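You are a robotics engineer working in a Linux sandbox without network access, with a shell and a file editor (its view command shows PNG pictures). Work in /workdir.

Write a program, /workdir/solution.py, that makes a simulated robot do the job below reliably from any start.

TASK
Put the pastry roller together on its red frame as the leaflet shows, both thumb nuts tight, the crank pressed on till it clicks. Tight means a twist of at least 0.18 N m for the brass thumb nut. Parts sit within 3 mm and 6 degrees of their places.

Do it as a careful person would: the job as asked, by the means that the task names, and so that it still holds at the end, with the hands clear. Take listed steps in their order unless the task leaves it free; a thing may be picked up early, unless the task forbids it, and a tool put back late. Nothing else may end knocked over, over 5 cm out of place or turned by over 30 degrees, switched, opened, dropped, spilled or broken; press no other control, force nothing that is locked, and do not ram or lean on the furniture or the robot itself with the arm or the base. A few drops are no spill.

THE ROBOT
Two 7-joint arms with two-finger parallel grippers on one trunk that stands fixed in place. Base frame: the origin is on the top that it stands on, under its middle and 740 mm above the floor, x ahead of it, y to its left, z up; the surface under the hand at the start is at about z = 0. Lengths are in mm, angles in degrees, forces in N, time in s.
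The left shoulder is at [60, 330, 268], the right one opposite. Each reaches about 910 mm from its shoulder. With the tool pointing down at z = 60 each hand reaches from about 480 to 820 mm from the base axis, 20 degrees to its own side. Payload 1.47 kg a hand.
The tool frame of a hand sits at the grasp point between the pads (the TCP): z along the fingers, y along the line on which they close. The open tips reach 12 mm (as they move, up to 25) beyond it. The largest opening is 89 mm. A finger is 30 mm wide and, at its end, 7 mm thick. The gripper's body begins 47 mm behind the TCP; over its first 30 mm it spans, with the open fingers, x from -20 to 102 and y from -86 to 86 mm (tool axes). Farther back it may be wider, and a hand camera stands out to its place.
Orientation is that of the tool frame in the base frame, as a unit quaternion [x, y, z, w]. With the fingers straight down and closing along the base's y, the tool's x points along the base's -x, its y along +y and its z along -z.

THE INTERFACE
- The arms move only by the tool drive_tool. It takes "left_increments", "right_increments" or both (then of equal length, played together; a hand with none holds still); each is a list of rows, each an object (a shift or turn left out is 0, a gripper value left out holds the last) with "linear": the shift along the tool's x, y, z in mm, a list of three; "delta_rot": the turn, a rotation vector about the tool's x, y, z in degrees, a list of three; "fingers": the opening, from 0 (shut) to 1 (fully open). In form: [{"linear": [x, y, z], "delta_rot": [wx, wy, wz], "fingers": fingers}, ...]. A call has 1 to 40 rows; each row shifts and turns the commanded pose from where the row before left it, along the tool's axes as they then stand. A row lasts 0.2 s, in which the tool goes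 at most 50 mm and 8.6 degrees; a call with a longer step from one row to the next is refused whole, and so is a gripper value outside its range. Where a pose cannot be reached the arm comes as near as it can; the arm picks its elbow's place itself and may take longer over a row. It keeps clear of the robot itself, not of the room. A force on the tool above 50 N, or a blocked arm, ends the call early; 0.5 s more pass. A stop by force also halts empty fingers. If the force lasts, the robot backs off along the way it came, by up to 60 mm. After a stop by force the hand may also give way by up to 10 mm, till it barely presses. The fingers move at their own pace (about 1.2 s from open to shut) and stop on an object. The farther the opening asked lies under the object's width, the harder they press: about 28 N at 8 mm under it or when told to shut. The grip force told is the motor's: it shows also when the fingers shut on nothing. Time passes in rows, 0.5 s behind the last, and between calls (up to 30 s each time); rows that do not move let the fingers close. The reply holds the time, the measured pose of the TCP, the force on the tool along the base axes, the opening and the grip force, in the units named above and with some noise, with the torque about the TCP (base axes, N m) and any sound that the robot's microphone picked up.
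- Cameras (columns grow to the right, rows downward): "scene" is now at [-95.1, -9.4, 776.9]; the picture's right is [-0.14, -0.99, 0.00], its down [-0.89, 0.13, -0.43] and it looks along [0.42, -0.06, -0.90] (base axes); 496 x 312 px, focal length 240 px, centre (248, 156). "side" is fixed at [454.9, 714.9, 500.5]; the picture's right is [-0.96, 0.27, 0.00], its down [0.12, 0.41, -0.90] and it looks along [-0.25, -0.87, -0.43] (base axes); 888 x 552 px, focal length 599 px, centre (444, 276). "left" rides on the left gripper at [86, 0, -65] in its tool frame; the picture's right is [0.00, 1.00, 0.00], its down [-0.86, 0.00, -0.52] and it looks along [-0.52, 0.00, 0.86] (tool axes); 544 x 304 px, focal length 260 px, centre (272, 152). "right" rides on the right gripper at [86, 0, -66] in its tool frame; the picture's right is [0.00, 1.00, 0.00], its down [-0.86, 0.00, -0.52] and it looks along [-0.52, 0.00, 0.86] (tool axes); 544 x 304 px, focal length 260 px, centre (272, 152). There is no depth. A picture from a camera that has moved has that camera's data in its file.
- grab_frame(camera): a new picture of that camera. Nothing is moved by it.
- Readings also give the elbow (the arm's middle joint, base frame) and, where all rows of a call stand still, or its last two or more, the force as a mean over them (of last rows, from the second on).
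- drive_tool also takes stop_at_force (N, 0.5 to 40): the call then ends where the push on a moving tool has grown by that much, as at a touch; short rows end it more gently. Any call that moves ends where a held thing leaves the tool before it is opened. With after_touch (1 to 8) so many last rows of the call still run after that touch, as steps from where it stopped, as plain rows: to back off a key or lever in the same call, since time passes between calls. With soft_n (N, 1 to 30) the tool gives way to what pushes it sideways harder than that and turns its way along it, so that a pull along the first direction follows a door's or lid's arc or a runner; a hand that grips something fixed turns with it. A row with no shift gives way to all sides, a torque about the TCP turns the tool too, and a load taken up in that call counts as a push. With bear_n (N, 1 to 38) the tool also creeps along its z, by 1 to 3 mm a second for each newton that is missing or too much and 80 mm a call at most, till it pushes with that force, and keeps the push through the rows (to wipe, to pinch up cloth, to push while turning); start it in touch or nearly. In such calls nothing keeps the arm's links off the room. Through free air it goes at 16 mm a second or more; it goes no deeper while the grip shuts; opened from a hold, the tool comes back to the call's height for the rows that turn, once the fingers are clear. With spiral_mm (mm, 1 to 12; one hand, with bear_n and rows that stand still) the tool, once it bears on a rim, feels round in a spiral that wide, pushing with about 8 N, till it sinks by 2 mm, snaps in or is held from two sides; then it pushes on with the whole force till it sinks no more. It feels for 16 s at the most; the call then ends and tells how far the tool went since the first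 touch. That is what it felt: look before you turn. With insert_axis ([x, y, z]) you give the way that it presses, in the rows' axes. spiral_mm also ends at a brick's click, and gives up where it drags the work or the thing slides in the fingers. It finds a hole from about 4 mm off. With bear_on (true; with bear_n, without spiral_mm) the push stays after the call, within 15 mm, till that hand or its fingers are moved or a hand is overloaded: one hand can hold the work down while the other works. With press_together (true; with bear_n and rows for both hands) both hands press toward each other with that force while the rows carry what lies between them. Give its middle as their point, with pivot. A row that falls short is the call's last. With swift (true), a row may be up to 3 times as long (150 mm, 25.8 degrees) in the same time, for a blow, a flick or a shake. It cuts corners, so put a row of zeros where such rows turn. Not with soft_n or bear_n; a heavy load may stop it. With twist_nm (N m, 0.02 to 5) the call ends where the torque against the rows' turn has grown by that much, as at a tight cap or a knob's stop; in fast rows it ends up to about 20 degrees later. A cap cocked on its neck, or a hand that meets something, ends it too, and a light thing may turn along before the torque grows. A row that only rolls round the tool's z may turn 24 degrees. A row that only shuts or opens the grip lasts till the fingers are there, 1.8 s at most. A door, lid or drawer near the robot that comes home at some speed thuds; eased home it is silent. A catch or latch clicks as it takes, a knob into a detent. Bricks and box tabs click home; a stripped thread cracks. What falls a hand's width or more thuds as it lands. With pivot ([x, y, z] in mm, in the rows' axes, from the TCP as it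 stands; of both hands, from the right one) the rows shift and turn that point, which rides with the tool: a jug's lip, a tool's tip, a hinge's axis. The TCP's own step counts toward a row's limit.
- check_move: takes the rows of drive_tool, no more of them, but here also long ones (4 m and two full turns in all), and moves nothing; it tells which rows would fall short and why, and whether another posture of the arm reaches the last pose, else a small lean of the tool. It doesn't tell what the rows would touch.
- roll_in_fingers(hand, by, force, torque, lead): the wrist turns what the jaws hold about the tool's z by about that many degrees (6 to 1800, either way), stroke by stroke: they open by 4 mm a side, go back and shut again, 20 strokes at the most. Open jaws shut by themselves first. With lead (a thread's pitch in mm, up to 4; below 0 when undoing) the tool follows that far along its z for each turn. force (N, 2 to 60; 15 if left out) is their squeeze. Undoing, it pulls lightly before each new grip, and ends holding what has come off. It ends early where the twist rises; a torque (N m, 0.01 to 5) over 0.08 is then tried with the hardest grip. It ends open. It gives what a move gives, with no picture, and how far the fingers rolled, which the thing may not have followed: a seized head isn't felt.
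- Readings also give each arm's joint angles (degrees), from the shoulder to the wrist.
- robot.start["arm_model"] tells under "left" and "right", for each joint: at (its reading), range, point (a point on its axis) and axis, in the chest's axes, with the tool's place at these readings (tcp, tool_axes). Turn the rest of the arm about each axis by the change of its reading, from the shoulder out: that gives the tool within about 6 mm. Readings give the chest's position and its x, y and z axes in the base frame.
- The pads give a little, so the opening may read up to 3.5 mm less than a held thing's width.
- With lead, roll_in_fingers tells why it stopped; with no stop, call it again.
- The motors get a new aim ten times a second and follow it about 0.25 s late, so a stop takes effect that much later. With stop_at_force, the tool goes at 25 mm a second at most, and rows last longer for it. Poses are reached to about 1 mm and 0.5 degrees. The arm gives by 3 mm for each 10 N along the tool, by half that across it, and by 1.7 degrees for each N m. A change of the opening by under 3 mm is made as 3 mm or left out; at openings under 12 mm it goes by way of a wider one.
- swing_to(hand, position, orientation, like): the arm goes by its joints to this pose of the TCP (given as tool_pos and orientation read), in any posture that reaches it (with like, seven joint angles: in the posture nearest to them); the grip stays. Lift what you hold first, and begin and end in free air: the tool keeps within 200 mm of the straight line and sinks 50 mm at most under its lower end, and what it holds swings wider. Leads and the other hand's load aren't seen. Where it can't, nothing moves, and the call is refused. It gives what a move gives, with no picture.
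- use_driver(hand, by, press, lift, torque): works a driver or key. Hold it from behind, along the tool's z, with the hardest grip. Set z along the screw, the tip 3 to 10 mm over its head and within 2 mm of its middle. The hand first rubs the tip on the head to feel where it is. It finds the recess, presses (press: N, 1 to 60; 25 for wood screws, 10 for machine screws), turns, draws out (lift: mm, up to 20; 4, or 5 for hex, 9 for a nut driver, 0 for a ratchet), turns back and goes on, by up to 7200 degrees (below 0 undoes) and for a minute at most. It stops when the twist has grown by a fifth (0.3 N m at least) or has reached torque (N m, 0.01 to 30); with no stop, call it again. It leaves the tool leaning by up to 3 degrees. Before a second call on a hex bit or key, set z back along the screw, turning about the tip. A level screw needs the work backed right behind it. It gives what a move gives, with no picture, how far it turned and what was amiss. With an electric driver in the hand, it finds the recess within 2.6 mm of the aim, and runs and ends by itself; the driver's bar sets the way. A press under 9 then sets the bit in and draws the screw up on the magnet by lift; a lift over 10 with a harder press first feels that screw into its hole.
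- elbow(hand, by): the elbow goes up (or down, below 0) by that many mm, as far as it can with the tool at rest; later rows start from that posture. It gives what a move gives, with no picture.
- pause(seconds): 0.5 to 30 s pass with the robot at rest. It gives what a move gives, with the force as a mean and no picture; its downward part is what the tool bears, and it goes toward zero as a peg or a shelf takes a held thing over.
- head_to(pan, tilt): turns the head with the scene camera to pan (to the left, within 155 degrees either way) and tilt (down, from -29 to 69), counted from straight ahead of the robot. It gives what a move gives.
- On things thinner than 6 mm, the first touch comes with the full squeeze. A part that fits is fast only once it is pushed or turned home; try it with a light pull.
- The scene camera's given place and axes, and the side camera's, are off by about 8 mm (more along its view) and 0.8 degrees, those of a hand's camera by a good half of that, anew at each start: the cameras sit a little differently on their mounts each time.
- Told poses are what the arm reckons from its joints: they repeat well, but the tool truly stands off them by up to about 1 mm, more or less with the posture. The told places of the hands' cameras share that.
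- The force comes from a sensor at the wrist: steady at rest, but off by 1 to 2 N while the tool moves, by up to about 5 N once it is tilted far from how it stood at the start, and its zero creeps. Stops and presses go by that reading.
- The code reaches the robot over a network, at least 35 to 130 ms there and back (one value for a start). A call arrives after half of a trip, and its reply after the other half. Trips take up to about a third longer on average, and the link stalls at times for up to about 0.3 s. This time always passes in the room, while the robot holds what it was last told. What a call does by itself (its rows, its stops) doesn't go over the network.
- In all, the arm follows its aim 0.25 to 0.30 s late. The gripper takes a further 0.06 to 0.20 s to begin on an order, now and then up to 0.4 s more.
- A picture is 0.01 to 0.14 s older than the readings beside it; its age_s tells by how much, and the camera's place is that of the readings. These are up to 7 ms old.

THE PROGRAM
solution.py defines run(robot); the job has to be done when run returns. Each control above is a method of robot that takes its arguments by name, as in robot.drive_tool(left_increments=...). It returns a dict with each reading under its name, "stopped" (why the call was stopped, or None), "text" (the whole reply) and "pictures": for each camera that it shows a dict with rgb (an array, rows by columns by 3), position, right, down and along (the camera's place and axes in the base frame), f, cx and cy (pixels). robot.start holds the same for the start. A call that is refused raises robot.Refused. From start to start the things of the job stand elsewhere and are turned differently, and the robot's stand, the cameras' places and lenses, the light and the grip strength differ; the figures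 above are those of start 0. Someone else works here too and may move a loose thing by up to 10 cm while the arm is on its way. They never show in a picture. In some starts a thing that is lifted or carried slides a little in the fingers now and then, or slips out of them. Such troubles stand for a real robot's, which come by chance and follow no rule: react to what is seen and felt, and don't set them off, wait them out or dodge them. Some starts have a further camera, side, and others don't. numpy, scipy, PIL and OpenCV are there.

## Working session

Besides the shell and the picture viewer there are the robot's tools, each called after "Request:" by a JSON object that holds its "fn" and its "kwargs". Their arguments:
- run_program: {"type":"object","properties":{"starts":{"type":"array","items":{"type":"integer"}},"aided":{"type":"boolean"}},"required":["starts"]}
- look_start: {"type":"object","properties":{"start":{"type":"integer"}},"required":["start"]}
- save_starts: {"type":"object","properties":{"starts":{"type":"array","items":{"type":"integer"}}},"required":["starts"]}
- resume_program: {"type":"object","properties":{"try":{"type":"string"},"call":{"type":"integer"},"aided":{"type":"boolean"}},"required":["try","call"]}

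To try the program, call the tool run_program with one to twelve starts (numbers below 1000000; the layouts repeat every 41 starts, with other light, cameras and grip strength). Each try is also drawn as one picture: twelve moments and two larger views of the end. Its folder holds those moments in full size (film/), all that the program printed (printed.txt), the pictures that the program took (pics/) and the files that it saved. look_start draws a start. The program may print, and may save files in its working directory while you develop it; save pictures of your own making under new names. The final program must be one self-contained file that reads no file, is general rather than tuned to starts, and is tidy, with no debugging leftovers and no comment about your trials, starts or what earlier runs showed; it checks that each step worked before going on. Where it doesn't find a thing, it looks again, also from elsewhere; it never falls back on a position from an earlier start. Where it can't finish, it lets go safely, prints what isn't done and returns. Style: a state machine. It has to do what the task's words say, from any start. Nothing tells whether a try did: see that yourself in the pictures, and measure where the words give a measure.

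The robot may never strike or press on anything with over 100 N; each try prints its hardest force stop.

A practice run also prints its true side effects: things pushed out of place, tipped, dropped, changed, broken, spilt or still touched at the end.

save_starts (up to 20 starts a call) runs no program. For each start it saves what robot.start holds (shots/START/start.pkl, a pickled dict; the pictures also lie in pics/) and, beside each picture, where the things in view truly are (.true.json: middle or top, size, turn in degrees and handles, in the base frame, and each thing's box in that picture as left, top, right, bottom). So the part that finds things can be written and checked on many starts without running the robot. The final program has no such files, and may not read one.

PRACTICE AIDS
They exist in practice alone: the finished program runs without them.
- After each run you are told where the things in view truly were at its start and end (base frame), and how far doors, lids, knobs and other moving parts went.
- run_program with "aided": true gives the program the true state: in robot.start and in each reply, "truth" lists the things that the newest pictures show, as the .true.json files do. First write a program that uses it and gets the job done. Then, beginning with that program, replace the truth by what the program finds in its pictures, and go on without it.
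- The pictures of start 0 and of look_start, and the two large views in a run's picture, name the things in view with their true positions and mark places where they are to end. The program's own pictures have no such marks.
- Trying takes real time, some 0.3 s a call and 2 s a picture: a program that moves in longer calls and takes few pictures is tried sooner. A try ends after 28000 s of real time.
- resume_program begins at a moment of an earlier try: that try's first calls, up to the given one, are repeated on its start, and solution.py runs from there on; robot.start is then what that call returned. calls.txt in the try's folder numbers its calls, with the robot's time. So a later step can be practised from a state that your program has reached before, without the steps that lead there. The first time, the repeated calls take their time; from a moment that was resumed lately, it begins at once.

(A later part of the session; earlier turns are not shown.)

```bash
cd /workdir; cat src/80_job.py
```

```text
# ---------------------------------------------------------------- the job

SURVEY = (("left", 260), ("right", -240), ("right", -420), ("right", -600), ("left", 90), ("left", -80))
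FLOORS = (130, 180, 225, 280, 340)
NEAR_BY = np.array([1.5, 1.5, 0.2, 0.0, 0.0, 0.4])
IN_NOTCHES = np.array([0.3, 2.0, 0.5, 0.0, 0.0, 0.0])
IN_PLACE = np.array([0.6, 0.6, 3.0, 1.0, 1.0, 1.0])
IN_HAND = np.array([1.5, 0.0, 1.5, 0.0, 2.0, 0.0])
PATIENCE = 24
THREAD, LEAD, TIGHT = 7.3, 1.25, 0.26


def viewpoint(target, yaw, lean, distance):
    """The pose from which a hand camera looks at a spot; the lean is a rotation vector."""
    back = distance * np.array([0.34, 0, -0.94]) - CAMERA_IN_TOOL[:3, 3]
    return shift(*target) @ spin(lean) @ spin(Z * yaw) @ FINGERS_DOWN @ shift(*back)


def viewpoints(obstacles, arm, target, distance):
    """The easiest viewpoint on each side of a spot with its cost, the easiest first."""
    hinge = unit(np.cross(Z, target - arm.kinematics.shoulder))
    found = []
    for yaw in (90, 180, -90, 0):
        tools = [(abs(lean) / 12, viewpoint(target, yaw, lean * hinge, distance + abs(lean)))
                 for lean in (0, -15, 15, -30, 30, -42)]
        found.append(min(((obstacles.cost(arm, tool, 0) + extra, tool) for extra, tool in tools), key=first_of))
    return sorted((option for option in found if option[0] < 12), key=first_of)


class Job:
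    """The state machine.  Each state is a method that does its part and returns the next state."""

    def __init__(self, robot):
        self.arms = {hand: Arm(robot, hand) for hand in ("left", "right")}
        self.room, self.steps, self.views = Room(), leaflet_steps(), []
        self.arm, self.parked, self.refusal = self.arms["left"], set(), robot.Refused
        self.pick = self.hold = self.target = self.last_seen = self.stuck = None
        self.begin_step()

    def begin_step(self):
        """Forgets what went wrong with the step before."""
        self.setbacks, self.vain_searches, self.fastened = 0, 0, False
        self.mistaken, self.failed_picks, self.failed_grips = [], [], []

    def run(self, state):
        last_resorts = iter([self.give_up, self.give_up, self.withdraw])
        while state is not None:
            checkpoint(self, state)  #dev
            try:
                state = state()
            except (Trouble, self.refusal) as trouble:
                print(f"{self.step.label}: {trouble}")
                self.setbacks += 1
                state = self.recover if self.setbacks < PATIENCE else next(last_resorts, None)
        for step in self.steps[len(self.room.built):]:
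            print(f"Not done: {step.label}")

    @property
    def step(self):
        return self.steps[min(len(self.room.built), len(self.steps) - 1)]

    @property
    def both(self):
        """The arms, the working one first."""
        return sorted(self.arms.values(), key=lambda arm: arm is not self.arm)

    # ------------------------------------------------------------ moving and looking

    def ways_to(self, arm, goal, aside):
        """Ways that rise as far as they must to keep clear of everything, the best first.

        While they rise and sink they also move so far away from the other arm.
        """
        obstacles, ways = self.room.obstacles(), []
        hand = hand_shape(round(max(arm.opening, 45)))

        def gap(tools):
            loaded = [] if self.hold is None else tools
            return min([obstacles.load_clearance(self.step.kind, tool @ self.hold) for tool in loaded]
                       + [obstacles.clearance(hand, tool) for tool in tools])

        def above(tool):
            away = aside * unit((tool[:3, 3] - arm.kinematics.shoulder * (1, -1, 1)) * (1, 1, 0))
            heights = sorted({max(floor, tool[2, 3]) for floor in FLOORS})
            tools = [shift(*away) @ raised(tool, height) for height in heights]
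            return [tool for tool in tools if arm.kinematics.best(tool)[1] < math.inf]

        starts, ends = above(arm.aim) or [arm.aim], above(goal)
        for start, end in sorted(itertools.product(starts, ends), key=lambda pair: pair[0][2, 3] + pair[1][2, 3]):
            arc = [start] + arm.arc(start, end)
            ramps = [low + share * (high - low)
                     for low, high in ((arm.aim, start), (goal, end)) for share in (0.3, 0.6) if aside]
            ways.append((-min(gap(arc + ramps), 22), arc + [goal]))
            if sum(option[0] <= -22 for option in ways) == 3:
                break
        return [way for narrowness, way in sorted(ways, key=first_of) if narrowness < -4]

    def travel(self, goal, *onward, opening=None):
        """Takes the working arm to a pose; False if there is no way there and onward."""
        ways = (way for aside in (0, 70, 140) for way in self.ways_to(self.arm, goal, aside)[:3:2])
        way = next((way for way in ways if self.arm.reaches(*way, *onward)), None)
        log("travel", self.arm.hand, goal[:3, 3], way and round(way[0][2, 3]))  #dev
        if way is not None:
            self.parked.discard(self.arm)
            for leg in np.array_split(way, math.ceil(len(way) / 12)):
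                self.arm.go(*leg, opening=opening, rest=2 * np.array_equal(leg[-1], goal))
                self.arm.raise_elbow()
        return way is not None

    def work_with(self, arm):
        """Parks the other arm at its side of the table; the left one swings, which keeps its elbow off the wall."""
        for other in set(self.arms.values()) - self.parked - {arm}:
            self.arm = other
            if other.hand == "left":
                goal = flat(310, np.clip(self.room.frame[1, 3] + 660, 310, 600), 330, 210) @ FINGERS_DOWN
                there = other.swing(goal) or self.travel(goal)
            else:
                goal = flat(300, -700, 330, 122) @ FINGERS_DOWN
                there = self.travel(goal) or other.swing(goal)
            if not there:
                raise Trouble(f"the {other.hand} arm can't get out of the way")
            self.parked.add(other)
        self.arm = arm

    def look(self):
        view = self.arm.look()
        if view.camera.calibrated:
            self.room.note_wood(view)
        return view

    def look_at(self, target, distance, count):
        """Views of a spot from so many sides, by the arm that has it easiest."""
        obstacles, views = self.room.obstacles(), []
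        options = [(cost + 3 * (arm is not self.arm) + 9 * (not arm.camera.calibrated), arm, tool)
                   for arm in self.both for cost, tool in viewpoints(obstacles, arm, target, distance)]
        for _, arm, tool in sorted(options, key=first_of)[:count + 2]:
            if len(views) < count:
                self.work_with(arm)
                views += [self.look()] if self.travel(tool, opening=0) else []
        return views

    def missing(self, kind):
        """How many parts of a kind are still needed and not known to lie anywhere."""
        needed = sum(step.kind is kind for step in self.steps[len(self.room.built):])
        return needed - len(self.room.lying(kind))

    def missing_kinds(self):
        return [kind for kind in dict.fromkeys(step.kind for step in self.steps) if self.missing(kind) > 0]

    def note_things(self, sightings, views, least):
        """Notes missing parts that were sighted; of two that claim one spot the likelier counts."""
        room = self.room
        for sighting in sorted(sightings, key=lambda found: -found.merit):
            kind, rivals = sighting.kind, [thing for thing in room.loose if overlap(thing, sighting)]
            log("sighting", kind.name, sighting.spot, sighting.place[2, :3], sighting.merit, len(rivals))  #dev
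            merit = sighting.merit - 0.2 * room.is_unlikely(sighting)
            if (merit > least and self.missing(kind) > 0 and not room.is_in_the_work(sighting)
                    and all(kind.gap(sighting.place, place) > 5 for place in self.mistaken)
                    and all(thing.kind is not kind and Sighting(thing.kind, thing.place, views).merit < merit - 0.1
                            for thing in rivals)):
                room.loose = [thing for thing in room.loose if thing not in rivals] + [Thing(kind, sighting.place)]

    def confirm(self, thing, views):
        """Fits a loose thing to views; gives how it shows in the last of them."""
        others = self.room.shapes()
        fit = Fit(thing.kind.shape, thing.place, views, thing.slack, others=others, reaches=(6, 4, 2.5, 1.5))
        sighting = Sighting(thing.kind, fit.place, views[-1:], others=others, reaches=(2.5, 1.5))
        log("confirm", thing.kind.name, sighting.spot, fit.moved, np.array([sighting.merit, sighting.likeness, fit.support, fit.detail, fit.seen, sighting.filled, sighting.apart]))  #dev
        if sighting.likeness > 0.3:
            thing.lies_at(fit.place)
        return sighting

    def sight_on_frame(self, views):
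        """Where the views show the part on its way or in its place, if they do, and whether it is home."""
        step, room = self.step, self.room
        best = None
        for short, roll in itertools.product(np.arange(0, step.entry + 1, 5), step.rolls):
            sighting = Sighting(step.kind, room.frame @ step.short_by(short, roll), views, IN_PLACE, room.shapes())
            best = sighting if best is None or sighting.likeness > best.likeness else best
            if best.likeness > 0.7:
                break
        short = (inverse(room.frame) @ best.place - step.place)[:3, 3] @ step.back
        log("on frame", short, best.fit.moved, np.array([best.likeness, best.fit.support, best.fit.detail, best.fit.seen, best.filled]))  #dev
        if best.likeness < 0.52:
            return None, False
        return best.place, short < step.leeway and abs(best.fit.moved[0]) < 2.4

    def lose(self, spot):
        """Notes that the part is no longer where it was, but somewhere near a spot."""
        self.last_seen, self.hold = spot * (1, 1, 0), None
        self.setbacks += 1

    def forget(self, thing):
        """Notes that a loose part doesn't lie as it was taken to."""
        self.room.loose.remove(thing)
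        self.mistaken.append(thing.place)
        self.lose(thing.spot)

    def check_load(self):
        """Looks whether the part is still in the fingers and how it lies there; gives the view."""
        arm, kind, width, view = self.arm, self.step.kind, self.pick.grip.width, self.look()
        pads, expected = arm.tool @ shift(z=tip_reach(width) - 6), arm.tool @ self.hold
        if not arm.holds(width):
            self.lose(carry(expected, kind.shape.middle))
            raise Trouble("it slipped out of the fingers")

        def slid(doubt, z=0, turn=0):
            guess = pads @ nudge((0, 0, z, 0, turn, 0)) @ inverse(pads) @ expected
            sighting = Sighting(kind, guess, [view], IN_HAND, others, pivot=pads, reaches=(6, 4, 2.5, 1.5, 1.5))
            return sighting.likeness - doubt, inverse(pads) @ sighting.place @ inverse(expected) @ pads

        others = self.room.shapes()
        options = [slid(0)]
        if options[0][0] < 0.58:
            options += [slid(0.1, z=z) for z in (-5, 5, 10)]
            options += [slid(0.2, turn=side * turn) for turn in (10, 22, 36, 52, 70, 88) for side in (-1, 1)]
        likeness, slide = max(options, key=first_of)
        log("load", arm.opening, np.array([options[0][0], likeness]), *[np.r_[s[[0, 2], 3], turn_of(s)[1]] for s in (options[0][1], slide)])  #dev
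        if abs(turn_of(slide)[1]) < 4:
            sunk = slide[2, 3] - slide[0, 3] * np.divide(*carry(inverse(pads), view.eye[:3, 3])[::-2])
            slide = shift(z=sunk * (abs(sunk) > 2))
        if likeness > 0.35:
            self.hold = inverse(arm.tool) @ pads @ slide @ inverse(pads) @ expected
            if np.abs(slide - np.eye(4)).max() > 0.01: log("  SLID", slide[2, 3], turn_of(slide)[1])  #dev
        view.load = [(kind.shape, arm.tool @ self.hold)]
        return view

    def is_askew(self):
        """Whether the part lies so far off its planned grip that it can't be put on."""
        off = self.hold @ self.pick.grip.tool
        return norm(turn_of(off)) > 12 or norm(off[:3, 3]) > 9

    def goal(self, distance):
        """The tool's pose when the part is so far short of its place."""
        return self.target @ self.step.short_by(distance) @ inverse(self.hold)

    def shortfall(self):
        """How far the part in the fingers is short of its place."""
        return (inverse(self.target) @ self.arm.tool @ self.hold - self.step.place)[:3, 3] @ self.step.back

    def let_go(self):
        self.arm.grip(self.pick.grip.width + 7)
        self.arm.drive(rest=1)
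        self.hold = self.target = None

    # ------------------------------------------------------------ states: getting to know the place

    def survey(self):
        """Looks over the table with both hand cameras and finds the frame."""
        self.views = []
        for hand, y in SURVEY:
            self.arm = arm = self.arms[hand]
            goal = viewpoint((320, y, 0), 90, -20 * X, 370)
            if not self.views and arm.drive(raised(arm.aim, 330), opening=0):
                arm.swing(goal)
            arm.go(*arm.arc(arm.aim, goal), opening=0, rest=1)
            self.views.append(arm.look())
            self.room.note_wood(self.views[-1])
        frames = search(FRAME, self.views)
        if not frames:
            self.setbacks += PATIENCE // 3
            raise Trouble("the red frame is not to be seen")
        self.room.frame = frames[0].place
        self.room.outline()
        return self.calibrate

    def calibrate(self):
        """Looks at the frame from three sides with each hand, which tells how the cameras truly sit."""
        room = self.room
        for arm in self.arms.values():
            self.work_with(arm)
            options = viewpoints(room.obstacles(), arm, carry(room.frame, (-15, 0, 40)), 285)[:3]
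            for _, tool in sorted(options, key=lambda option: arm.kinematics.best(option[1])[0][6]):
                if self.travel(tool):
                    self.views.append(arm.look())
        sighting = calibrate(room.frame, showing(self.views, FRAME.shape, room.frame))
        log("frame", sighting.place[:3, 3], yaw_of(sighting.place), sighting.fit.support, *[arm.camera.error for arm in self.arms.values()])  #dev
        if sighting.fit.support < 0.45:
            raise Trouble("the red frame can't be measured")
        room.frame, room.measured = sighting.place, True
        room.bare[:] = False
        for view in self.views:
            room.note_wood(view)
        sightings = [found for kind in self.missing_kinds() for found in room.search_table(kind, self.views, False)]
        self.note_things(sightings, self.views, 0.42)
        room.outline()
        self.views = []
        self.begin_step()
        return self.choose

    def find(self):
        """Takes stock where a part was last seen; while it is missing, looks all round the frame and on it."""
< truncated lines 295-357 >
...things, HOPELESS):
            return self.approach
        self.failed_grips = []
        if self.reach_to_shove(self.room.round_about(things)):
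            return self.shove
        if self.reach_to_take(things):
            return self.approach
        self.failed_picks = []
        self.forget(things[0])
        raise Trouble("no hand can get at it")

    def shove(self):
        """Slides a thing that can't be gripped, or that is in the way, to where there is room."""
        arm, shove = self.arm, self.pick
        self.failed_picks.append(shove)
        self.room.loose.remove(shove.thing)
        self.lose(shove.thing.spot + shove.way / 2)
        if arm.drive(shove.tool, stride=5, stop_at_force=6):
            arm.drive(shift(*shove.way) @ shove.tool, stride=5, stop_at_force=10)
            arm.go(shift(*-5 * unit(shove.way)) @ arm.aim)
        arm.go(arm.aim @ shift(z=-60), stride=12)
        return self.choose

    def approach(self):
        """Makes sure that the part still lies there, and comes down round it."""
        arm, pick, thing = self.arm, self.pick, self.pick.thing
        above, views = arm.aim, [self.look()]
        sighting = self.confirm(thing, views)
        there = sighting.merit > 0.5 - 0.07 * self.vain_searches or sighting.likeness > 0.66
        if there:
            arm.go(pick.tool @ shift(z=-40), rest=2)
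            sighting = self.confirm(thing, views + [self.look()])
            there = sighting.merit > 0.3 or sighting.likeness > 0.55
        if not there:
            self.forget(thing)
            arm.go(above)
            return self.choose
        if not (arm.step_to(pick.tool @ shift(z=-8), stride=5, stop_at_force=8)
                and arm.step_to(pick.tool, stride=3, stop_at_force=8)):
            self.fail_pick("the fingers met something on the way down")
        log("at grasp", (inverse(pick.tool) @ arm.tool)[:3, 3], arm.force)  #dev
        return self.grasp

    def fail_pick(self, reason):
        self.failed_picks.append(self.pick)
        self.last_seen = self.pick.thing.spot * (1, 1, 0)
        raise Trouble(reason)

    def shut(self):
        """Shuts the fingers on the part."""
        self.arm.grip(0)
        self.arm.drive(rest=2)
        if not self.arm.holds(self.pick.grip.width) or self.arm.opening > self.pick.grip.width + 3:
            self.fail_pick("the fingers did not close on it")

    def grasp(self):
        """Shuts the fingers, measures how the part lies in them and lifts it."""
        arm, pick, kind = self.arm, self.pick, self.step.kind
        self.shut()
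        lay, pinched = pick.thing.place @ pick.twin, arm.tool @ inverse(pick.grip.tool)
        expected = flat(*pinched[:2, 3], lay[2, 3], turn_of(pinched @ inverse(lay))[2]) @ pose(turn=lay[:3, :3])
        fit = Fit(kind.shape, expected, [self.look()], (1.5, 1.5, 0.1, 0, 0, 0.7), reaches=(5, 3, 1.5, 1.5))
        log("gripped", arm.opening, arm.force, fit.moved, np.array([fit.support, fit.detail, fit.seen]))  #dev
        self.hold = inverse(arm.tool) @ fit.place
        self.room.loose.remove(pick.thing)
        self.mistaken = []
        aside = way_out(self.room.obstacles(), kind, fit.place, arm.tool, pick.grip.width)
        log("aside", aside)  #dev
        arm.go(shift(z=7) @ arm.aim, shift(*aside + 7 * Z) @ arm.aim, stride=7)
        arm.go(shift(z=45) @ arm.aim, stride=20, rest=1)
        self.check_load()
        return self.offer if pick.direct and not self.is_askew() else self.set_down

    def set_down(self):
        """Puts the part on a free spot of the table."""
        arm, step, planned = self.arm, self.step, self.hold
        self.setbacks += 1
        for place in itertools.islice(stopovers(self.room, self.both, step, planned, self.pick.grip.width), 12):
            tool = place @ inverse(planned)
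            if self.travel(shift(z=65) @ tool, tool):
                self.check_load()
                swung = norm(turn_of(inverse(planned) @ self.hold)) > 12
                if swung and self.setbacks < PATIENCE:
                    return self.set_down
                if arm.drive(shift(z=12) @ tool, stride=5, stop_at_force=5):
                    arm.step_to(shift(z=-2) @ tool, stride=2, stop_at_force=5)
                log("set down", (arm.tool - tool)[:3, 3], arm.force)  #dev
                self.let_go()
                if swung or not step.kind.can_rest(place):
                    self.last_seen = place[:3, 3] * (1, 1, 0)
                else:
                    self.room.loose.append(Thing(step.kind, step.kind.grounded(place)))
                arm.go(arm.aim @ shift(z=-50), stride=20)
                return self.choose
        raise Trouble("there is no free spot for it")

    # ------------------------------------------------------------ states: putting a part on

    def close_in(self, gap, stride):
        """Brings the part so near to where it first meets the work."""
        if not self.arm.step_to(self.goal(self.step.entry + gap), stride=stride, stop_at_force=8):
            raise Trouble("it was stopped on the way to its place")

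    def offer(self):
        """Brings the part in front of its place and measures the frame from there."""
        arm, step, frame = self.arm, self.step, self.room.frame
        places = [frame @ step.short_by(short) for short in (step.entry + 45, step.release)]
        if not self.travel(*(place @ inverse(self.hold) for place in places)):
            self.failed_grips.append((arm, self.pick.grip))
            raise Trouble("the arm can't reach its place")
        views = [self.check_load()]
        if not self.is_askew():
            self.target = frame
            self.close_in(14, stride=5)
            views.append(self.check_load())
        if self.is_askew():
            raise Trouble("it has swung in the fingers")
        others = self.room.shapes()[1:]
        guide, place, slack = (FRAME_PINS, frame, NEAR_BY) if step.kind is not CRANK else (*others.pop(2), IN_NOTCHES)
        pivot = frame @ shift(*step.place[:3, 3])
        fit = Fit(guide, place, views, slack, pivot, others + [(FRAME_BODY, frame)], reaches=(6, 4, 2.5, 1.5))
        log("target", fit.moved, np.array([fit.support, fit.seen]))  #dev
        if fit.support > 0.3:
            self.target = fit.place @ inverse(place) @ frame
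        for distance in (8, 3):
            self.close_in(distance, stride=3)
            log("aim", (arm.tool - self.goal(step.entry + distance))[:3, 3], turn_of(arm.tool @ inverse(self.goal(0))))  #dev
        return self.put_on

    @property
    def put_on(self):
        """The state that takes the part the rest of its way."""
        return {NUT: self.screw, CRANK: self.press}.get(self.step.kind, self.lower)

    def sink(self, end):
        """Moves the part on till it is so far short of its place; False if it meets something."""
        mouth = self.step.entry - 22
        for distance, stride in ((max(mouth, end), 2), (min(end + 6, mouth), 5), (end, 2)):
            if end <= distance < self.shortfall() - 1:
                free = self.arm.step_to(self.goal(distance), stride=stride, stop_at_force=6)
                log("sink", self.shortfall(), (self.arm.tool - self.goal(self.shortfall()))[:2, 3], self.arm.force, self.arm.torque, free)  #dev
                if not free:
                    return False
        return True

    def push(self, force, **options):
        """Presses the part toward its place."""
        arm = self.arm
        axis = -self.step.back @ (inverse(self.target) @ arm.aim)[:3, :3]
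        arm.drive(rest=8, bear_n=force, insert_axis=axis.tolist(), **options)
        arm.aim = pose(arm.tool[:3, 3], arm.aim[:3, :3])

    def feel(self, force=5):
        """Feels round for the holes; True if the part went on."""
        arm, before = self.arm, self.shortfall()
        jam = arm.tool[:3, 3]  #dev
        self.push(force, spiral_mm=4)
        self.target = shift(*(arm.tool - self.goal(self.shortfall()))[:3, 3]) @ self.target
        log("feel", self.shortfall(), arm.tool[:3, 3] - jam, arm.stopped)  #dev
        return self.shortfall() < before - 1.5 and norm((self.target - self.room.frame)[:3, 3]) < 7

    def work_on(self, end, enough):
        """Sinks the part, feeling for the holes wherever it is stopped farther short than is enough."""
        for _ in range(6):
            if self.sink(end) or self.shortfall() < enough or not self.arm.holds(self.pick.grip.width):
                return
            if not self.feel():
                break
        if self.shortfall() > enough + 1.5 and self.arm.holds(self.pick.grip.width):
            raise Trouble("it does not go on")

    def lower(self):
        """Lowers the part over its posts or into its notches."""
        self.work_on(self.step.release or -1.5, self.step.release + 2)
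        if self.step.kind in (DRIVE_ROLLER, TOP_ROLLER) and self.arm.holds(self.pick.grip.width):
            return self.centre
        self.let_go()
        return self.withdraw_from_part

    def centre(self):
        """Feels how far a roller can slide between its blocks, and leaves it in the middle."""
        arm, axis, ends = self.arm, self.target[:3, 1], []
        start = shift(z=2) @ pose(arm.tool[:3, 3], arm.aim[:3, :3])
        for side in (-1, 1):
            arm.go(start, stride=2, rest=1)
            if not arm.drive(shift(*side * 8 * axis) @ start, stride=1, stop_at_force=5):
                ends.append((arm.tool - start)[:3, 3] @ axis)
            log("end", ends, arm.force)  #dev
        middle = shift(*axis * (np.mean(ends) if len(ends) == 2 else 0)) @ start
        arm.go(middle, stride=2, rest=1)
        arm.step_to(shift(z=-2) @ middle, stride=1, stop_at_force=6)
        log("centred", (inverse(self.room.frame) @ arm.tool @ self.hold)[:3, 3])  #dev
        self.let_go()
        return self.withdraw_from_part

    def screw(self):
        """Sets the nut on its stud and the open fingers evenly round it."""
        self.work_on(-1.5, THREAD + 2)
        centred = self.target @ self.step.short_by(self.shortfall()) @ self.pick.grip.tool
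        held = self.arm.holds(self.pick.grip.width)
        self.let_go()
        if held and self.arm.step_to(centred, stride=2, stop_at_force=8):
            return self.tighten
        return self.withdraw_from_part

    def tighten(self):
        """Turns the nut down till it takes the torque."""
        arm = self.arm
        for _ in range(5):
            arm.raise_elbow()
            arm.call("roll_in_fingers", by=750, lead=LEAD, torque=TIGHT)
            log("rolled", arm.tool[:3, 3], arm.force, arm.torque, arm.joints)  #dev
            if arm.stopped:
                break
        self.fastened = "torque asked for" in (arm.stopped or "")
        return self.withdraw_from_part

    def press(self):
        """Slides the crank onto its stub and presses till it clicks."""
        arm = self.arm
        self.sink(2)
        self.push(10)
        log("pushed", self.shortfall(), arm.force)  #dev
        if self.shortfall() > 5 and not self.feel(10):
            raise Trouble("it does not go on")
        for force in (17, 23, 28, 33):
            if not arm.heard_click:
                self.push(force)
                log("pushed", self.shortfall(), arm.force, arm.opening)  #dev
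        if not arm.heard_click:
            raise Trouble("it does not click")
        self.fastened = True
        self.let_go()
        return self.withdraw_from_part

    def withdraw_from_part(self):
        """Backs the open hand off the part."""
        self.last_seen = carry(self.room.frame, self.step.place[:3, 3])
        self.arm.go(self.arm.aim @ shift(z=-50), stride=12)
        self.arm.go(raised(self.arm.aim, STUD_Z + 45), opening=self.pick.grip.width + 30, rest=1)
        return self.inspect

    def inspect(self):
        """Looks whether the part sits in its place."""
        step, room = self.step, self.room
        place, home = self.sight_on_frame([self.look()])
        if not home:
            views = self.look_at(carry(room.frame, step.place[:3, 3]), 230, 2)
            place, home = self.sight_on_frame(views or [self.look()])
        if place is None:
            self.lose(carry(room.frame, step.place[:3, 3]))
            raise Trouble("it is not in its place")
        self.last_seen = None
        if not home or step.kind in (NUT, CRANK) and not self.fastened:
            self.stuck = Thing(step.kind, place)
            return self.regrip
        room.built.append((step.kind, room.frame @ step.place))
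        self.begin_step()
        return self.choose if len(room.built) < len(self.steps) else self.withdraw

    def regrip(self):
        """Takes hold of a part that has stayed on its way, to go on with it."""
        self.setbacks += 2
        self.last_seen = self.stuck.spot
        for pick in sorted(direct_picks(self.room, self.both, self.step, self.stuck), key=lambda option: option.cost):
            self.work_with(pick.arm)
            if self.setbacks < PATIENCE and self.travel(pick.tool @ shift(z=-60), pick.tool, opening=pick.opening):
                self.pick = pick
                if not self.arm.step_to(pick.tool, stride=4, stop_at_force=8):
                    self.fail_pick("the fingers met something on the way down")
                self.shut()
                self.hold, self.target, self.last_seen = inverse(pick.grip.tool), self.room.frame, None
                return self.put_on
        raise Trouble("it has stuck on its way")

    # ------------------------------------------------------------ states: troubles and the end

    def back_off(self):
        """Draws the hand out of where it is, the way it came."""
        arm = self.arm
        if self.hold is None:
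            if arm.squeeze > 5 and arm.opening > 1 and self.pick:
                arm.grip(max(self.pick.opening, arm.opening + 7))
            away = arm.aim @ shift(z=-60)
        elif self.target is not None:
            away = self.goal(self.step.entry + 30)
        else:
            away = shift(z=40) @ arm.aim
        self.target = None
        if arm.aim[2, 3] < 260:
            arm.drive(away, stride=5, stop_at_force=25)
        arm.raise_elbow()

    def recover(self):
        """Frees the hand and takes up the step anew."""
        self.back_off()
        if not self.room.measured:
            return self.survey
        if len(self.room.built) == len(self.steps):
            return self.withdraw
        if self.hold is not None:
            self.check_load()
        return self.choose if self.hold is None else self.set_down

    def give_up(self):
        """Lets go safely."""
        self.back_off()
        if self.hold is not None:
            self.set_down()
        return self.withdraw

    def withdraw(self):
        """Takes the hands clear of the work."""
        if self.room.frame is not None:
            self.work_with(None)
        return None


def run(robot):
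    job = Job(robot)
    job.run(job.survey)
```

```bash
cd /workdir; sed -n 290,365p src/80_job.py; cat src/70_plan.py
```

```text
        self.begin_step()
        return self.choose

    def find(self):
        """Takes stock where a part was last seen; while it is missing, looks all round the frame and on it."""
        kind, room, doubt = self.step.kind, self.room, 0.07 * self.vain_searches
        targets = [(x, y, 0) for y in (0, -240, 240, -380, 380) for x in (-170, 90)] + [(0, 0, 0)]
        targets = list(carry(room.frame, targets))
        if self.last_seen is not None:
            targets = [self.last_seen] + sorted(targets, key=lambda target: norm(target - self.last_seen))
        for target in targets:
            over_frame = room.is_over_frame(target, 30)
            self.last_seen = target
            views = self.look_at(target * (1, 1, 0) + over_frame * DECK_Z * Z, 300, 2)
            self.last_seen, known = None, room.lying(kind)
            if not views:
                continue
            room.review(views, target)
            sightings = [found for lost in self.missing_kinds() for found in room.search_table(lost, views, True)]
            if self.missing(kind) > 0 and over_frame:
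                if self.sight_on_frame(views)[0] is not None:
                    return self.inspect
                sightings += [found for found in room.search_frame(kind, views)
                              if found.merit > 0.62 - doubt and len(views) > 1]
            self.note_things(sightings, views, 0.5 - doubt)
            room.note_strays(views, target)
            if self.missing(kind) < 1 or any(thing not in known for thing in room.lying(kind)):
                return self.choose
            strays = [thing for thing in room.loose if isinstance(thing, Stray) and thing.colour == kind.marks[0][0]]
            if self.setbacks < PATIENCE // 2 and self.reach_to_shove(strays):
                return self.shove
        self.mistaken = []
        self.vain_searches += 1
        self.setbacks += PATIENCE // 4
        raise Trouble("it is not to be found")

    # ------------------------------------------------------------ states: fetching a part

    def reach(self, picks):
        """Brings a hand in front of the first pick that it can get to; False if there is none."""
        ruled_out = list(self.failed_picks)
        for pick in picks:
            if (pick.arm, pick.grip) not in self.failed_grips and not any(pick.is_like(other) for other in ruled_out):
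                log("try", self.step.label, pick.direct, pick.arm.hand, pick.cost, pick.thing.spot, pick.tool[:3, 2], pick.opening, getattr(pick, "way", ""))  #dev
                self.work_with(pick.arm)
                if self.travel(pick.tool @ shift(z=-105), pick.tool, opening=pick.opening):
                    self.pick = pick
                    return True
                ruled_out.append(pick)
        return False

    def reach_to_take(self, things, limit=math.inf):
        picks = ranked_picks(self.room, self.both, self.step, things, haste=5 * self.setbacks)
        return self.reach(pick for pick in picks if pick.cost < limit)

    def reach_to_shove(self, things):
        options = [shove for thing in things for shove in shoves(self.room, self.both, thing)]
        return self.reach(sorted(options, key=lambda shove: shove.cost))

    def choose(self):
        """Goes for a part of the next step; one that has fallen on the frame comes first."""
        things = self.room.lying(self.step.kind)
        if self.setbacks >= PATIENCE:
            raise Trouble("it has been tried too often")
        if not things or self.last_seen is not None:
            return self.find
        on_frame = [thing for thing in things if thing.spot[2] > DECK_Z]
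        if self.reach_to_take(on_frame) or self.reach_to_take(things, HOPELESS):
            return self.approach
        self.failed_grips = []
        if self.reach_to_shove(self.room.round_about(things)):
            return self.shove
        if self.reach_to_take(things):
            return self.approach
        self.failed_picks = []
        self.forget(things[0])


# ---------------------------------------------------------------- grips and steps

DETOUR, FUTILE, HOPELESS = 11.0, 20.0, 50.0
LEANS = (0, 15, -15, 30, -30, 38, -38, 45, -45, 50, -50, 55, -55, 60, -60)


class Grip:
    """How a hand holds a thing: the tool's pose in the thing's axes, and the thing's width there."""

    def __init__(self, tips, width, flaw=0.0):
        self.tool, self.width, self.flaw = tips @ shift(z=-tip_reach(width)), width, flaw


def from_above(spot, yaw, width, flaw=0.0):
    return Grip(flat(*spot, yaw) @ FINGERS_DOWN, width, flaw)


def turns_left(kind, place):
    """How many quarter turns a thing is from lying so that it can be put on."""
    quarters = round(math.acos(np.clip(place[2, 2], -1, 1)) / (math.pi / 2))
    return quarters % 2 if kind is SPACER else quarters


def pinch(kind, tips):
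    """The grip that comes of shutting the fingers at a pose, or None; its flaw tells how easily the thing swings."""
    points = carry(inverse(tips), kind.skin)
    between = points[np.all(np.abs(points + 15 * Z) < (16.5, 36, 15), 1)]
    if len(between) < 20 or abs(between[:, 1].max() + between[:, 1].min()) > 1:
        return None
    width = np.ptp(between[:, 1])
    patch = between[between[:, 1] > width / 2 - 0.5, ::2]
    lever, size = norm(points[:, ::2].mean(0) - patch.mean(0)), norm(patch - patch.mean(0)).mean() + 0.1
    grip = Grip(tips, width, ((lever + 3) / size) ** 2 / 2)
    near = carry(inverse(grip.tool), kind.cloud)
    clear = hand_shape(round(width + 8)).distance(np.vstack([near, near - 4 * Z])).min() > 1
    return grip if clear and grip.flaw < 14 else None


def landings(kind, tool, width):
    """The ways to set down a thing that is held with the tool at a pose in its axes, the best first.

    Each is the quarter turns that are left then, how far it has to drop and its place when it is let go.
    """
    found, hand = [], hand_shape(round(width + 8))
    for rest, twin in itertools.product(kind.rests, kind.twins):
        drop = max(1.5 - carry(rest @ twin @ tool, hand.hull)[:, 2].min(), 0)
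        if (rest @ twin @ tool)[2, 2] < -0.45 and drop < 10:
            found.append((turns_left(kind, rest), drop, shift(z=drop) @ rest @ twin))
    return sorted(found, key=lambda landing: landing[:2])


@functools.cache
def slanting_grips(kind, up):
    """Grips, straight or aslant, for a thing that lies with a direction of its own upward.

    A grip that can't set a toppled thing down nearer to the right way up has a grave flaw.
    """
    grips, place = [], kind.grounded(pose(turn=Rotation.align_vectors([Z], [up])[0].as_matrix()))
    lines = {(*np.round(carry(place @ twin, centre), 1), *np.round(side * (place @ twin)[:3, :3] @ axis, 3))
             for (centre, axis), twin, side in itertools.product(kind.pinches, kind.twins, (-1, 1))}
    flattest = min(abs(line[5]) for line in lines)
    for line, lean in itertools.product(sorted(lines), LEANS):
        middle, closing = np.array(line[:3]), unit(np.array(line[3:]))
        if abs(closing[2]) > (flattest + 0.1 if kind is NUT else 0.6 if flattest > 0.01 else 0.1):
            continue
        across = unit(np.cross(Z, closing))
        turn, options = pose(turn=np.column_stack([across, closing, np.cross(across, closing)])) @ spin(Y * lean), []
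        for aside, depth in itertools.product((0, -6, 6, -12, 12), (9, 4, -1)):
            tips = shift(*middle) @ turn @ shift(aside, 0, depth)
            sunk = 1.5 - carry(tips, [(-15, 0, 0), (15, 0, 0)])[:, 2].min()
            grip = pinch(kind, inverse(place) @ shift(z=max(sunk, 0)) @ tips)
            for left, drop, _ in landings(kind, grip.tool, grip.width)[:1] if grip else ():
                grip.flaw += (lean / 35) ** 2 + drop / 2 + FUTILE * (left >= max(turns_left(kind, place), 1))
                options.append(grip)
        for grip in sorted(options, key=lambda option: option.flaw)[:1]:
            grips += [grip] * all(np.abs(grip.tool - other.tool).max() > 0.1 for other in grips)
    return grips


class Step:
    """One part to put on.

    Its place is in the frame's axes, and it comes there against the direction `back`.  It first
    meets the work `entry` mm short of its place and is let go `release` mm short of it.  In place
    it may look `leeway` mm short.  The rolls are the angles at which it may hang there.
    """

    def __init__(self, kind, place, grips, entry, release=0.0, leeway=3.5, back=Z, rolls=(0,), which=""):
        self.label, self.kind, self.place, self.grips = f"{which} {kind.name}".strip(), kind, place, grips
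        self.entry, self.release, self.leeway, self.back, self.rolls = entry, release, leeway, back, rolls

    def short_by(self, distance, roll=0.0):
        return shift(*self.back * distance) @ self.place @ spin(Y * roll)


def leaflet_steps():
    block = [from_above((0, 0, 18), yaw, 14) for yaw in (0, 180)]
    spacer = [from_above((0, 0, 1.8), yaw, 14) for yaw in (0, 180)]
    roller = [from_above((0, -off * side, -9), 90 * side, 36, off / 6 - 2) for side in (-1, 1) for off in (12, 24, 36)]
    bridge = [from_above((0, 0, 12), yaw, 21.2) for yaw in (90, -90)]
    nut = [from_above((0, 0, 7), yaw, 25.6) for yaw in range(0, 360, 90)]
    chute = [from_above((0, y, 5.5), yaw, 3.5) for y in (-54.25, 54.25) for yaw in (0, 180)]
    crank = [from_above((26, -15, -8), yaw, 6) for yaw in (0, 180)]
    first, spacers, second, top = DECK_Z + np.cumsum([0, BLOCK_HEIGHT, SPACER_HEIGHT, BLOCK_HEIGHT])
    axle, sides = NOTCH_Z + SHAFT_RADIUS, (("left", SIDE_Y), ("right", -SIDE_Y))
    nuts = top + BRIDGE_HEIGHT
    return [
        *(Step(BLOCK, shift(0, y, first), block, STUD_Z - first, 22, which=f"lower {side}") for side, y in sides),
        Step(DRIVE_ROLLER, shift(z=first + axle), roller, 26, leeway=5.5),
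        *(Step(SPACER, shift(0, y, spacers), spacer, STUD_Z - spacers, 13, which=side) for side, y in sides),
        *(Step(BLOCK, shift(0, y, second), block, STUD_Z - second, which=f"upper {side}") for side, y in sides),
        Step(TOP_ROLLER, shift(z=second + axle), roller, 26, leeway=5.5),
        Step(BRIDGE, shift(z=top), bridge, STUD_Z - top),
        *(Step(NUT, shift(-POST_X * np.sign(y), y, nuts), nut, STUD_Z - nuts, which=side) for side, y in sides),
        Step(CHUTE, shift(PEG_X, 0, PEG_SHOULDER_Z), chute, PEG_Z - PEG_SHOULDER_Z),
        Step(CRANK, shift(0, STUB_ROOT_Y, first + axle) @ spin(Y * 50), crank, STUB_ROOT_Y - STUB_END_Y,
             back=-Y, rolls=sorted(range(-2, 70, 6), key=lambda roll: abs(roll - 40)))]


class Pick:
    """A way to take a thing: the arm, the grip and the opening with which the fingers come.

    The twin tells how the thing's axes lie in those of its sighting.  After a direct pick the
    thing can go straight to its place.
    """

    def __init__(self, arm, thing, twin, grip, opening, cost, direct=True):
        self.arm, self.thing, self.twin, self.grip, self.opening = arm, thing, twin, grip, opening
        self.direct = direct
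        self.cost = cost + max(-np.sign(arm.kinematics.shoulder[1]) * thing.spot[1] - 80, 0) / 60

    @property
    def tool(self):
        return self.thing.place @ self.twin @ self.grip.tool

    def is_like(self, other):
        apart = self.tool - other.tool
        return self.arm is other.arm and norm(apart[:3, 3]) < 30 and np.abs(apart[:3, :3]).max() < 0.2


def cheapest_opening(obstacles, arm, tool, width):
    wide = obstacles.cost(arm, tool, width + 18), width + 18
    return wide if wide[0] < 1.5 else min(wide, (obstacles.cost(arm, tool, width + 9) + 1.5, width + 9))


def direct_picks(room, arms, step, thing):
    """The picks after which a thing can go straight to its place."""
    obstacles = room.obstacles(thing)
    for arm, grip in itertools.product(arms, step.grips):
        twins = [twin for twin in step.kind.twins if (thing.place @ twin @ grip.tool)[2, 2] < -0.95]
        tools = [room.frame @ step.short_by(short) @ grip.tool for short in (step.release, step.entry + 50)]
        placing = max(arm.kinematics.best(tool)[1] for tool in tools) if twins else math.inf
        placing += 8 * (1 - Obstacles.gap(hand_shape(round(grip.width)), tools[0], STANDS_CLOUD) / 30)
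        for twin in twins if placing < math.inf else ():
            cost, opening = cheapest_opening(obstacles, arm, thing.place @ twin @ grip.tool, grip.width)
            if cost < math.inf:
                yield Pick(arm, thing, twin, grip, opening, cost + 2 * placing + grip.flaw)


def slanting_picks(room, arms, thing):
    """The picks that get a thing off the top, to set it down where it is handier."""
    obstacles = room.obstacles(thing)
    for arm, grip in itertools.product(arms, slanting_grips(thing.kind, tuple(np.round(thing.place[2, :3], 2)))):
        cost, opening = cheapest_opening(obstacles, arm, thing.place @ grip.tool, grip.width)
        if cost < math.inf:
            yield Pick(arm, thing, np.eye(4), grip, opening, cost + grip.flaw + DETOUR, direct=False)


def ranked_picks(room, arms, step, things, haste=0.0):
    """All picks, the best first; in haste, direct ones are preferred all the more."""
    picks = [pick for thing in things for pick in direct_picks(room, arms, step, thing)]
    easy = [pick for pick in picks if pick.cost < DETOUR]
    yield from sorted(easy, key=lambda pick: pick.cost + (pick.arm is not arms[0]))
    picks += [pick for thing in things for pick in slanting_picks(room, arms, thing)]
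    yield from sorted((pick for pick in picks if pick not in easy), key=lambda pick: pick.cost - haste * pick.direct)


class Shove(Pick):
    """A push with shut fingers, from a pose of their tips and by a level shift."""

    def __init__(self, arm, thing, tips, way, cost):
        super().__init__(arm, thing, np.eye(4), Grip(inverse(thing.place) @ tips, 0), 0, cost, direct=False)
        self.way = way


def ways_into_the_open(room, obstacles, thing):
    """For each direction the best shift that brings a thing onto free wood, with its cost."""
    shape, inland = thing.kind.shape, distances_to(~room.bare)
    least = min(obstacles.clearance(shape, thing.place), 2) - 1.5
    for yaw in range(0, 360, 15):
        options = []
        for length in range(10, 210, 10):
            way = length * spin(Z * yaw)[:3, 0]
            gap, hull = obstacles.clearance(shape, shift(*way) @ thing.place), carry(thing.place, shape.hull) + way
            if gap < least:
                break
            if length > 30 and inland[cell_of(hull)].min() > 10 and hull[:, 0].min() > 90:
                cramped = max(180 - STANDS.distance(thing.spot + way), 0)
                options.append((length / 25 + (30 - gap) / 2 + cramped / 6, way))
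        yield from sorted(options, key=first_of)[:1]


def pushing_poses(obstacles, arm, thing, way, height):
    """Poses of a shut hand behind a thing from which it can push it along a way, with their costs.

    The hand leans no more than it has to.
    """
    points, found = carry(thing.place, thing.kind.cloud), []
    for lean, slopes in ((0, [0]), (20, range(0, 360, 90)), (33, range(0, 360, 30))):
        for slope, turn in itertools.product(slopes, range(0, 360, 90)) if not found else ():
            hinge = spin(Z * slope)[:3, :3] @ unit(np.cross(Z, thing.spot - arm.kinematics.shoulder))
            tips = shift(*thing.spot[:2], height + lean / 4) @ spin(hinge * lean) @ spin(Z * (heading_of(way) + turn))
            tool = tips @ FINGERS_DOWN @ shift(z=-tip_reach(0))
            if obstacles.cost(arm, shift(*way / 3) @ tool, 0) < 12:
                while Obstacles.gap(hand_shape(0), tool, points) < 4:
                    tool = shift(*-4 * unit(way)) @ tool
                cost = max(obstacles.cost(arm, shift(*way * share) @ tool, 0) for share in (0, 0.35, 0.7, 1))
                found += [(cost + lean / 12 + (turn % 180 == 0), tool)] * int(cost < 12)
    return found


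def shoves(room, arms, thing):
    """The ways to push a thing clear of what hems it in."""
    obstacles, points = room.obstacles(thing), carry(thing.place, thing.kind.cloud)
    heights = [height for height in points[:, 2].min() + (2, 11) if height < points[:, 2].max() - 4]
    ways = sorted(ways_into_the_open(room, obstacles, thing), key=first_of)[:12]
    for (toil, way), arm, height in itertools.product(ways, arms, heights):
        for cost, tool in pushing_poses(obstacles, arm, thing, way, height):
            yield Shove(arm, thing, tool @ shift(z=tip_reach(0)), way + 5 * unit(way),
                        toil + cost + (height > heights[0]))


def way_out(obstacles, kind, place, tool, width):
    """The level shift that takes a part on the top clear of the arms' stands, so that it can be lifted."""
    shifts = [length * spin(Z * yaw)[:3, 0] for length in range(0, 130, 10) for yaw in range(0, 360, 20)]
    hand, hull = hand_shape(round(width)), carry(shift(z=50) @ place, kind.shape.hull)
    shifts = [step for step in shifts
              if OVERHANGS.distance(hull + step).min() > 0 and step @ tool[:3, 2] <= 0.3 * norm(step)]

    def badness(step):
        moves = [shift(*step * share + 7 * Z) for share in (0.5, 1)]
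        gap = min(obstacles.clearance(shape, move @ at)
                  for move in moves for shape, at in ((kind.shape, place), (hand, tool)))
        return norm(step) - 8 * min(gap, 8)

    return min(shifts[:40], key=badness) if shifts and norm(shifts[0]) else np.zeros(3)


def stopovers(room, arms, step, hold, width):
    """Places where the first arm can set down what it holds; first those from which the step can go on."""
    kind, obstacles, arm = step.kind, room.obstacles(), arms[0]
    spots, free = room.free_spots(norm(kind.shape.corners[0] - kind.shape.middle) * 0.7 + 15)
    reach = norm(spots[:, None, :2] - [one.kinematics.shoulder[:2] for one in arms])
    merit = np.minimum(free, 90) - 0.5 * np.maximum(260 - reach.min(1), 0) - 0.08 * norm(spots - arm.tool[:3, 3])
    chosen = []
    for spot in spots[np.argsort(-merit)]:
        chosen += [spot] * (len(chosen) < 14 and all(norm(spot - other) > 50 for other in chosen))
    hanging = FINGERS_DOWN @ hold
    hanging = shift(z=-min(kind.lowest(hanging), -tip_reach(width) - 1.5)) @ hanging
    for landing in [landing[2] for landing in landings(kind, inverse(hold), width)[:2]] + [hanging]:
        centred, unhandy = shift(*-carry(landing, kind.shape.middle)[:2]) @ landing, []
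        easy = DETOUR + 0.7 * FUTILE if turns_left(kind, landing) else DETOUR - 2
        for spot in chosen:
            places = [flat(*spot, yaw) @ centred for yaw in range(0, 360, 30)]
            costs = [(obstacles.cost(arm, place @ inverse(hold), width + 8), place) for place in places]
            for cost, place in sorted(costs, key=first_of)[:6:2]:
                if cost > 10 or min(obstacles.load_clearance(kind, shift(z=40) @ place),
                                    obstacles.clearance(kind.shape, place)) < 15:
                    continue
                later = ranked_picks(room, arms, step, [Thing(kind, kind.grounded(place))])
                prospect = 0 if not kind.can_rest(landing) else next((pick.cost for pick in later), math.inf)
                if prospect < easy:
                    yield place
                else:
                    unhandy.append((prospect, place))
        yield from (place for _, place in sorted(unhandy, key=first_of)[:4])
```

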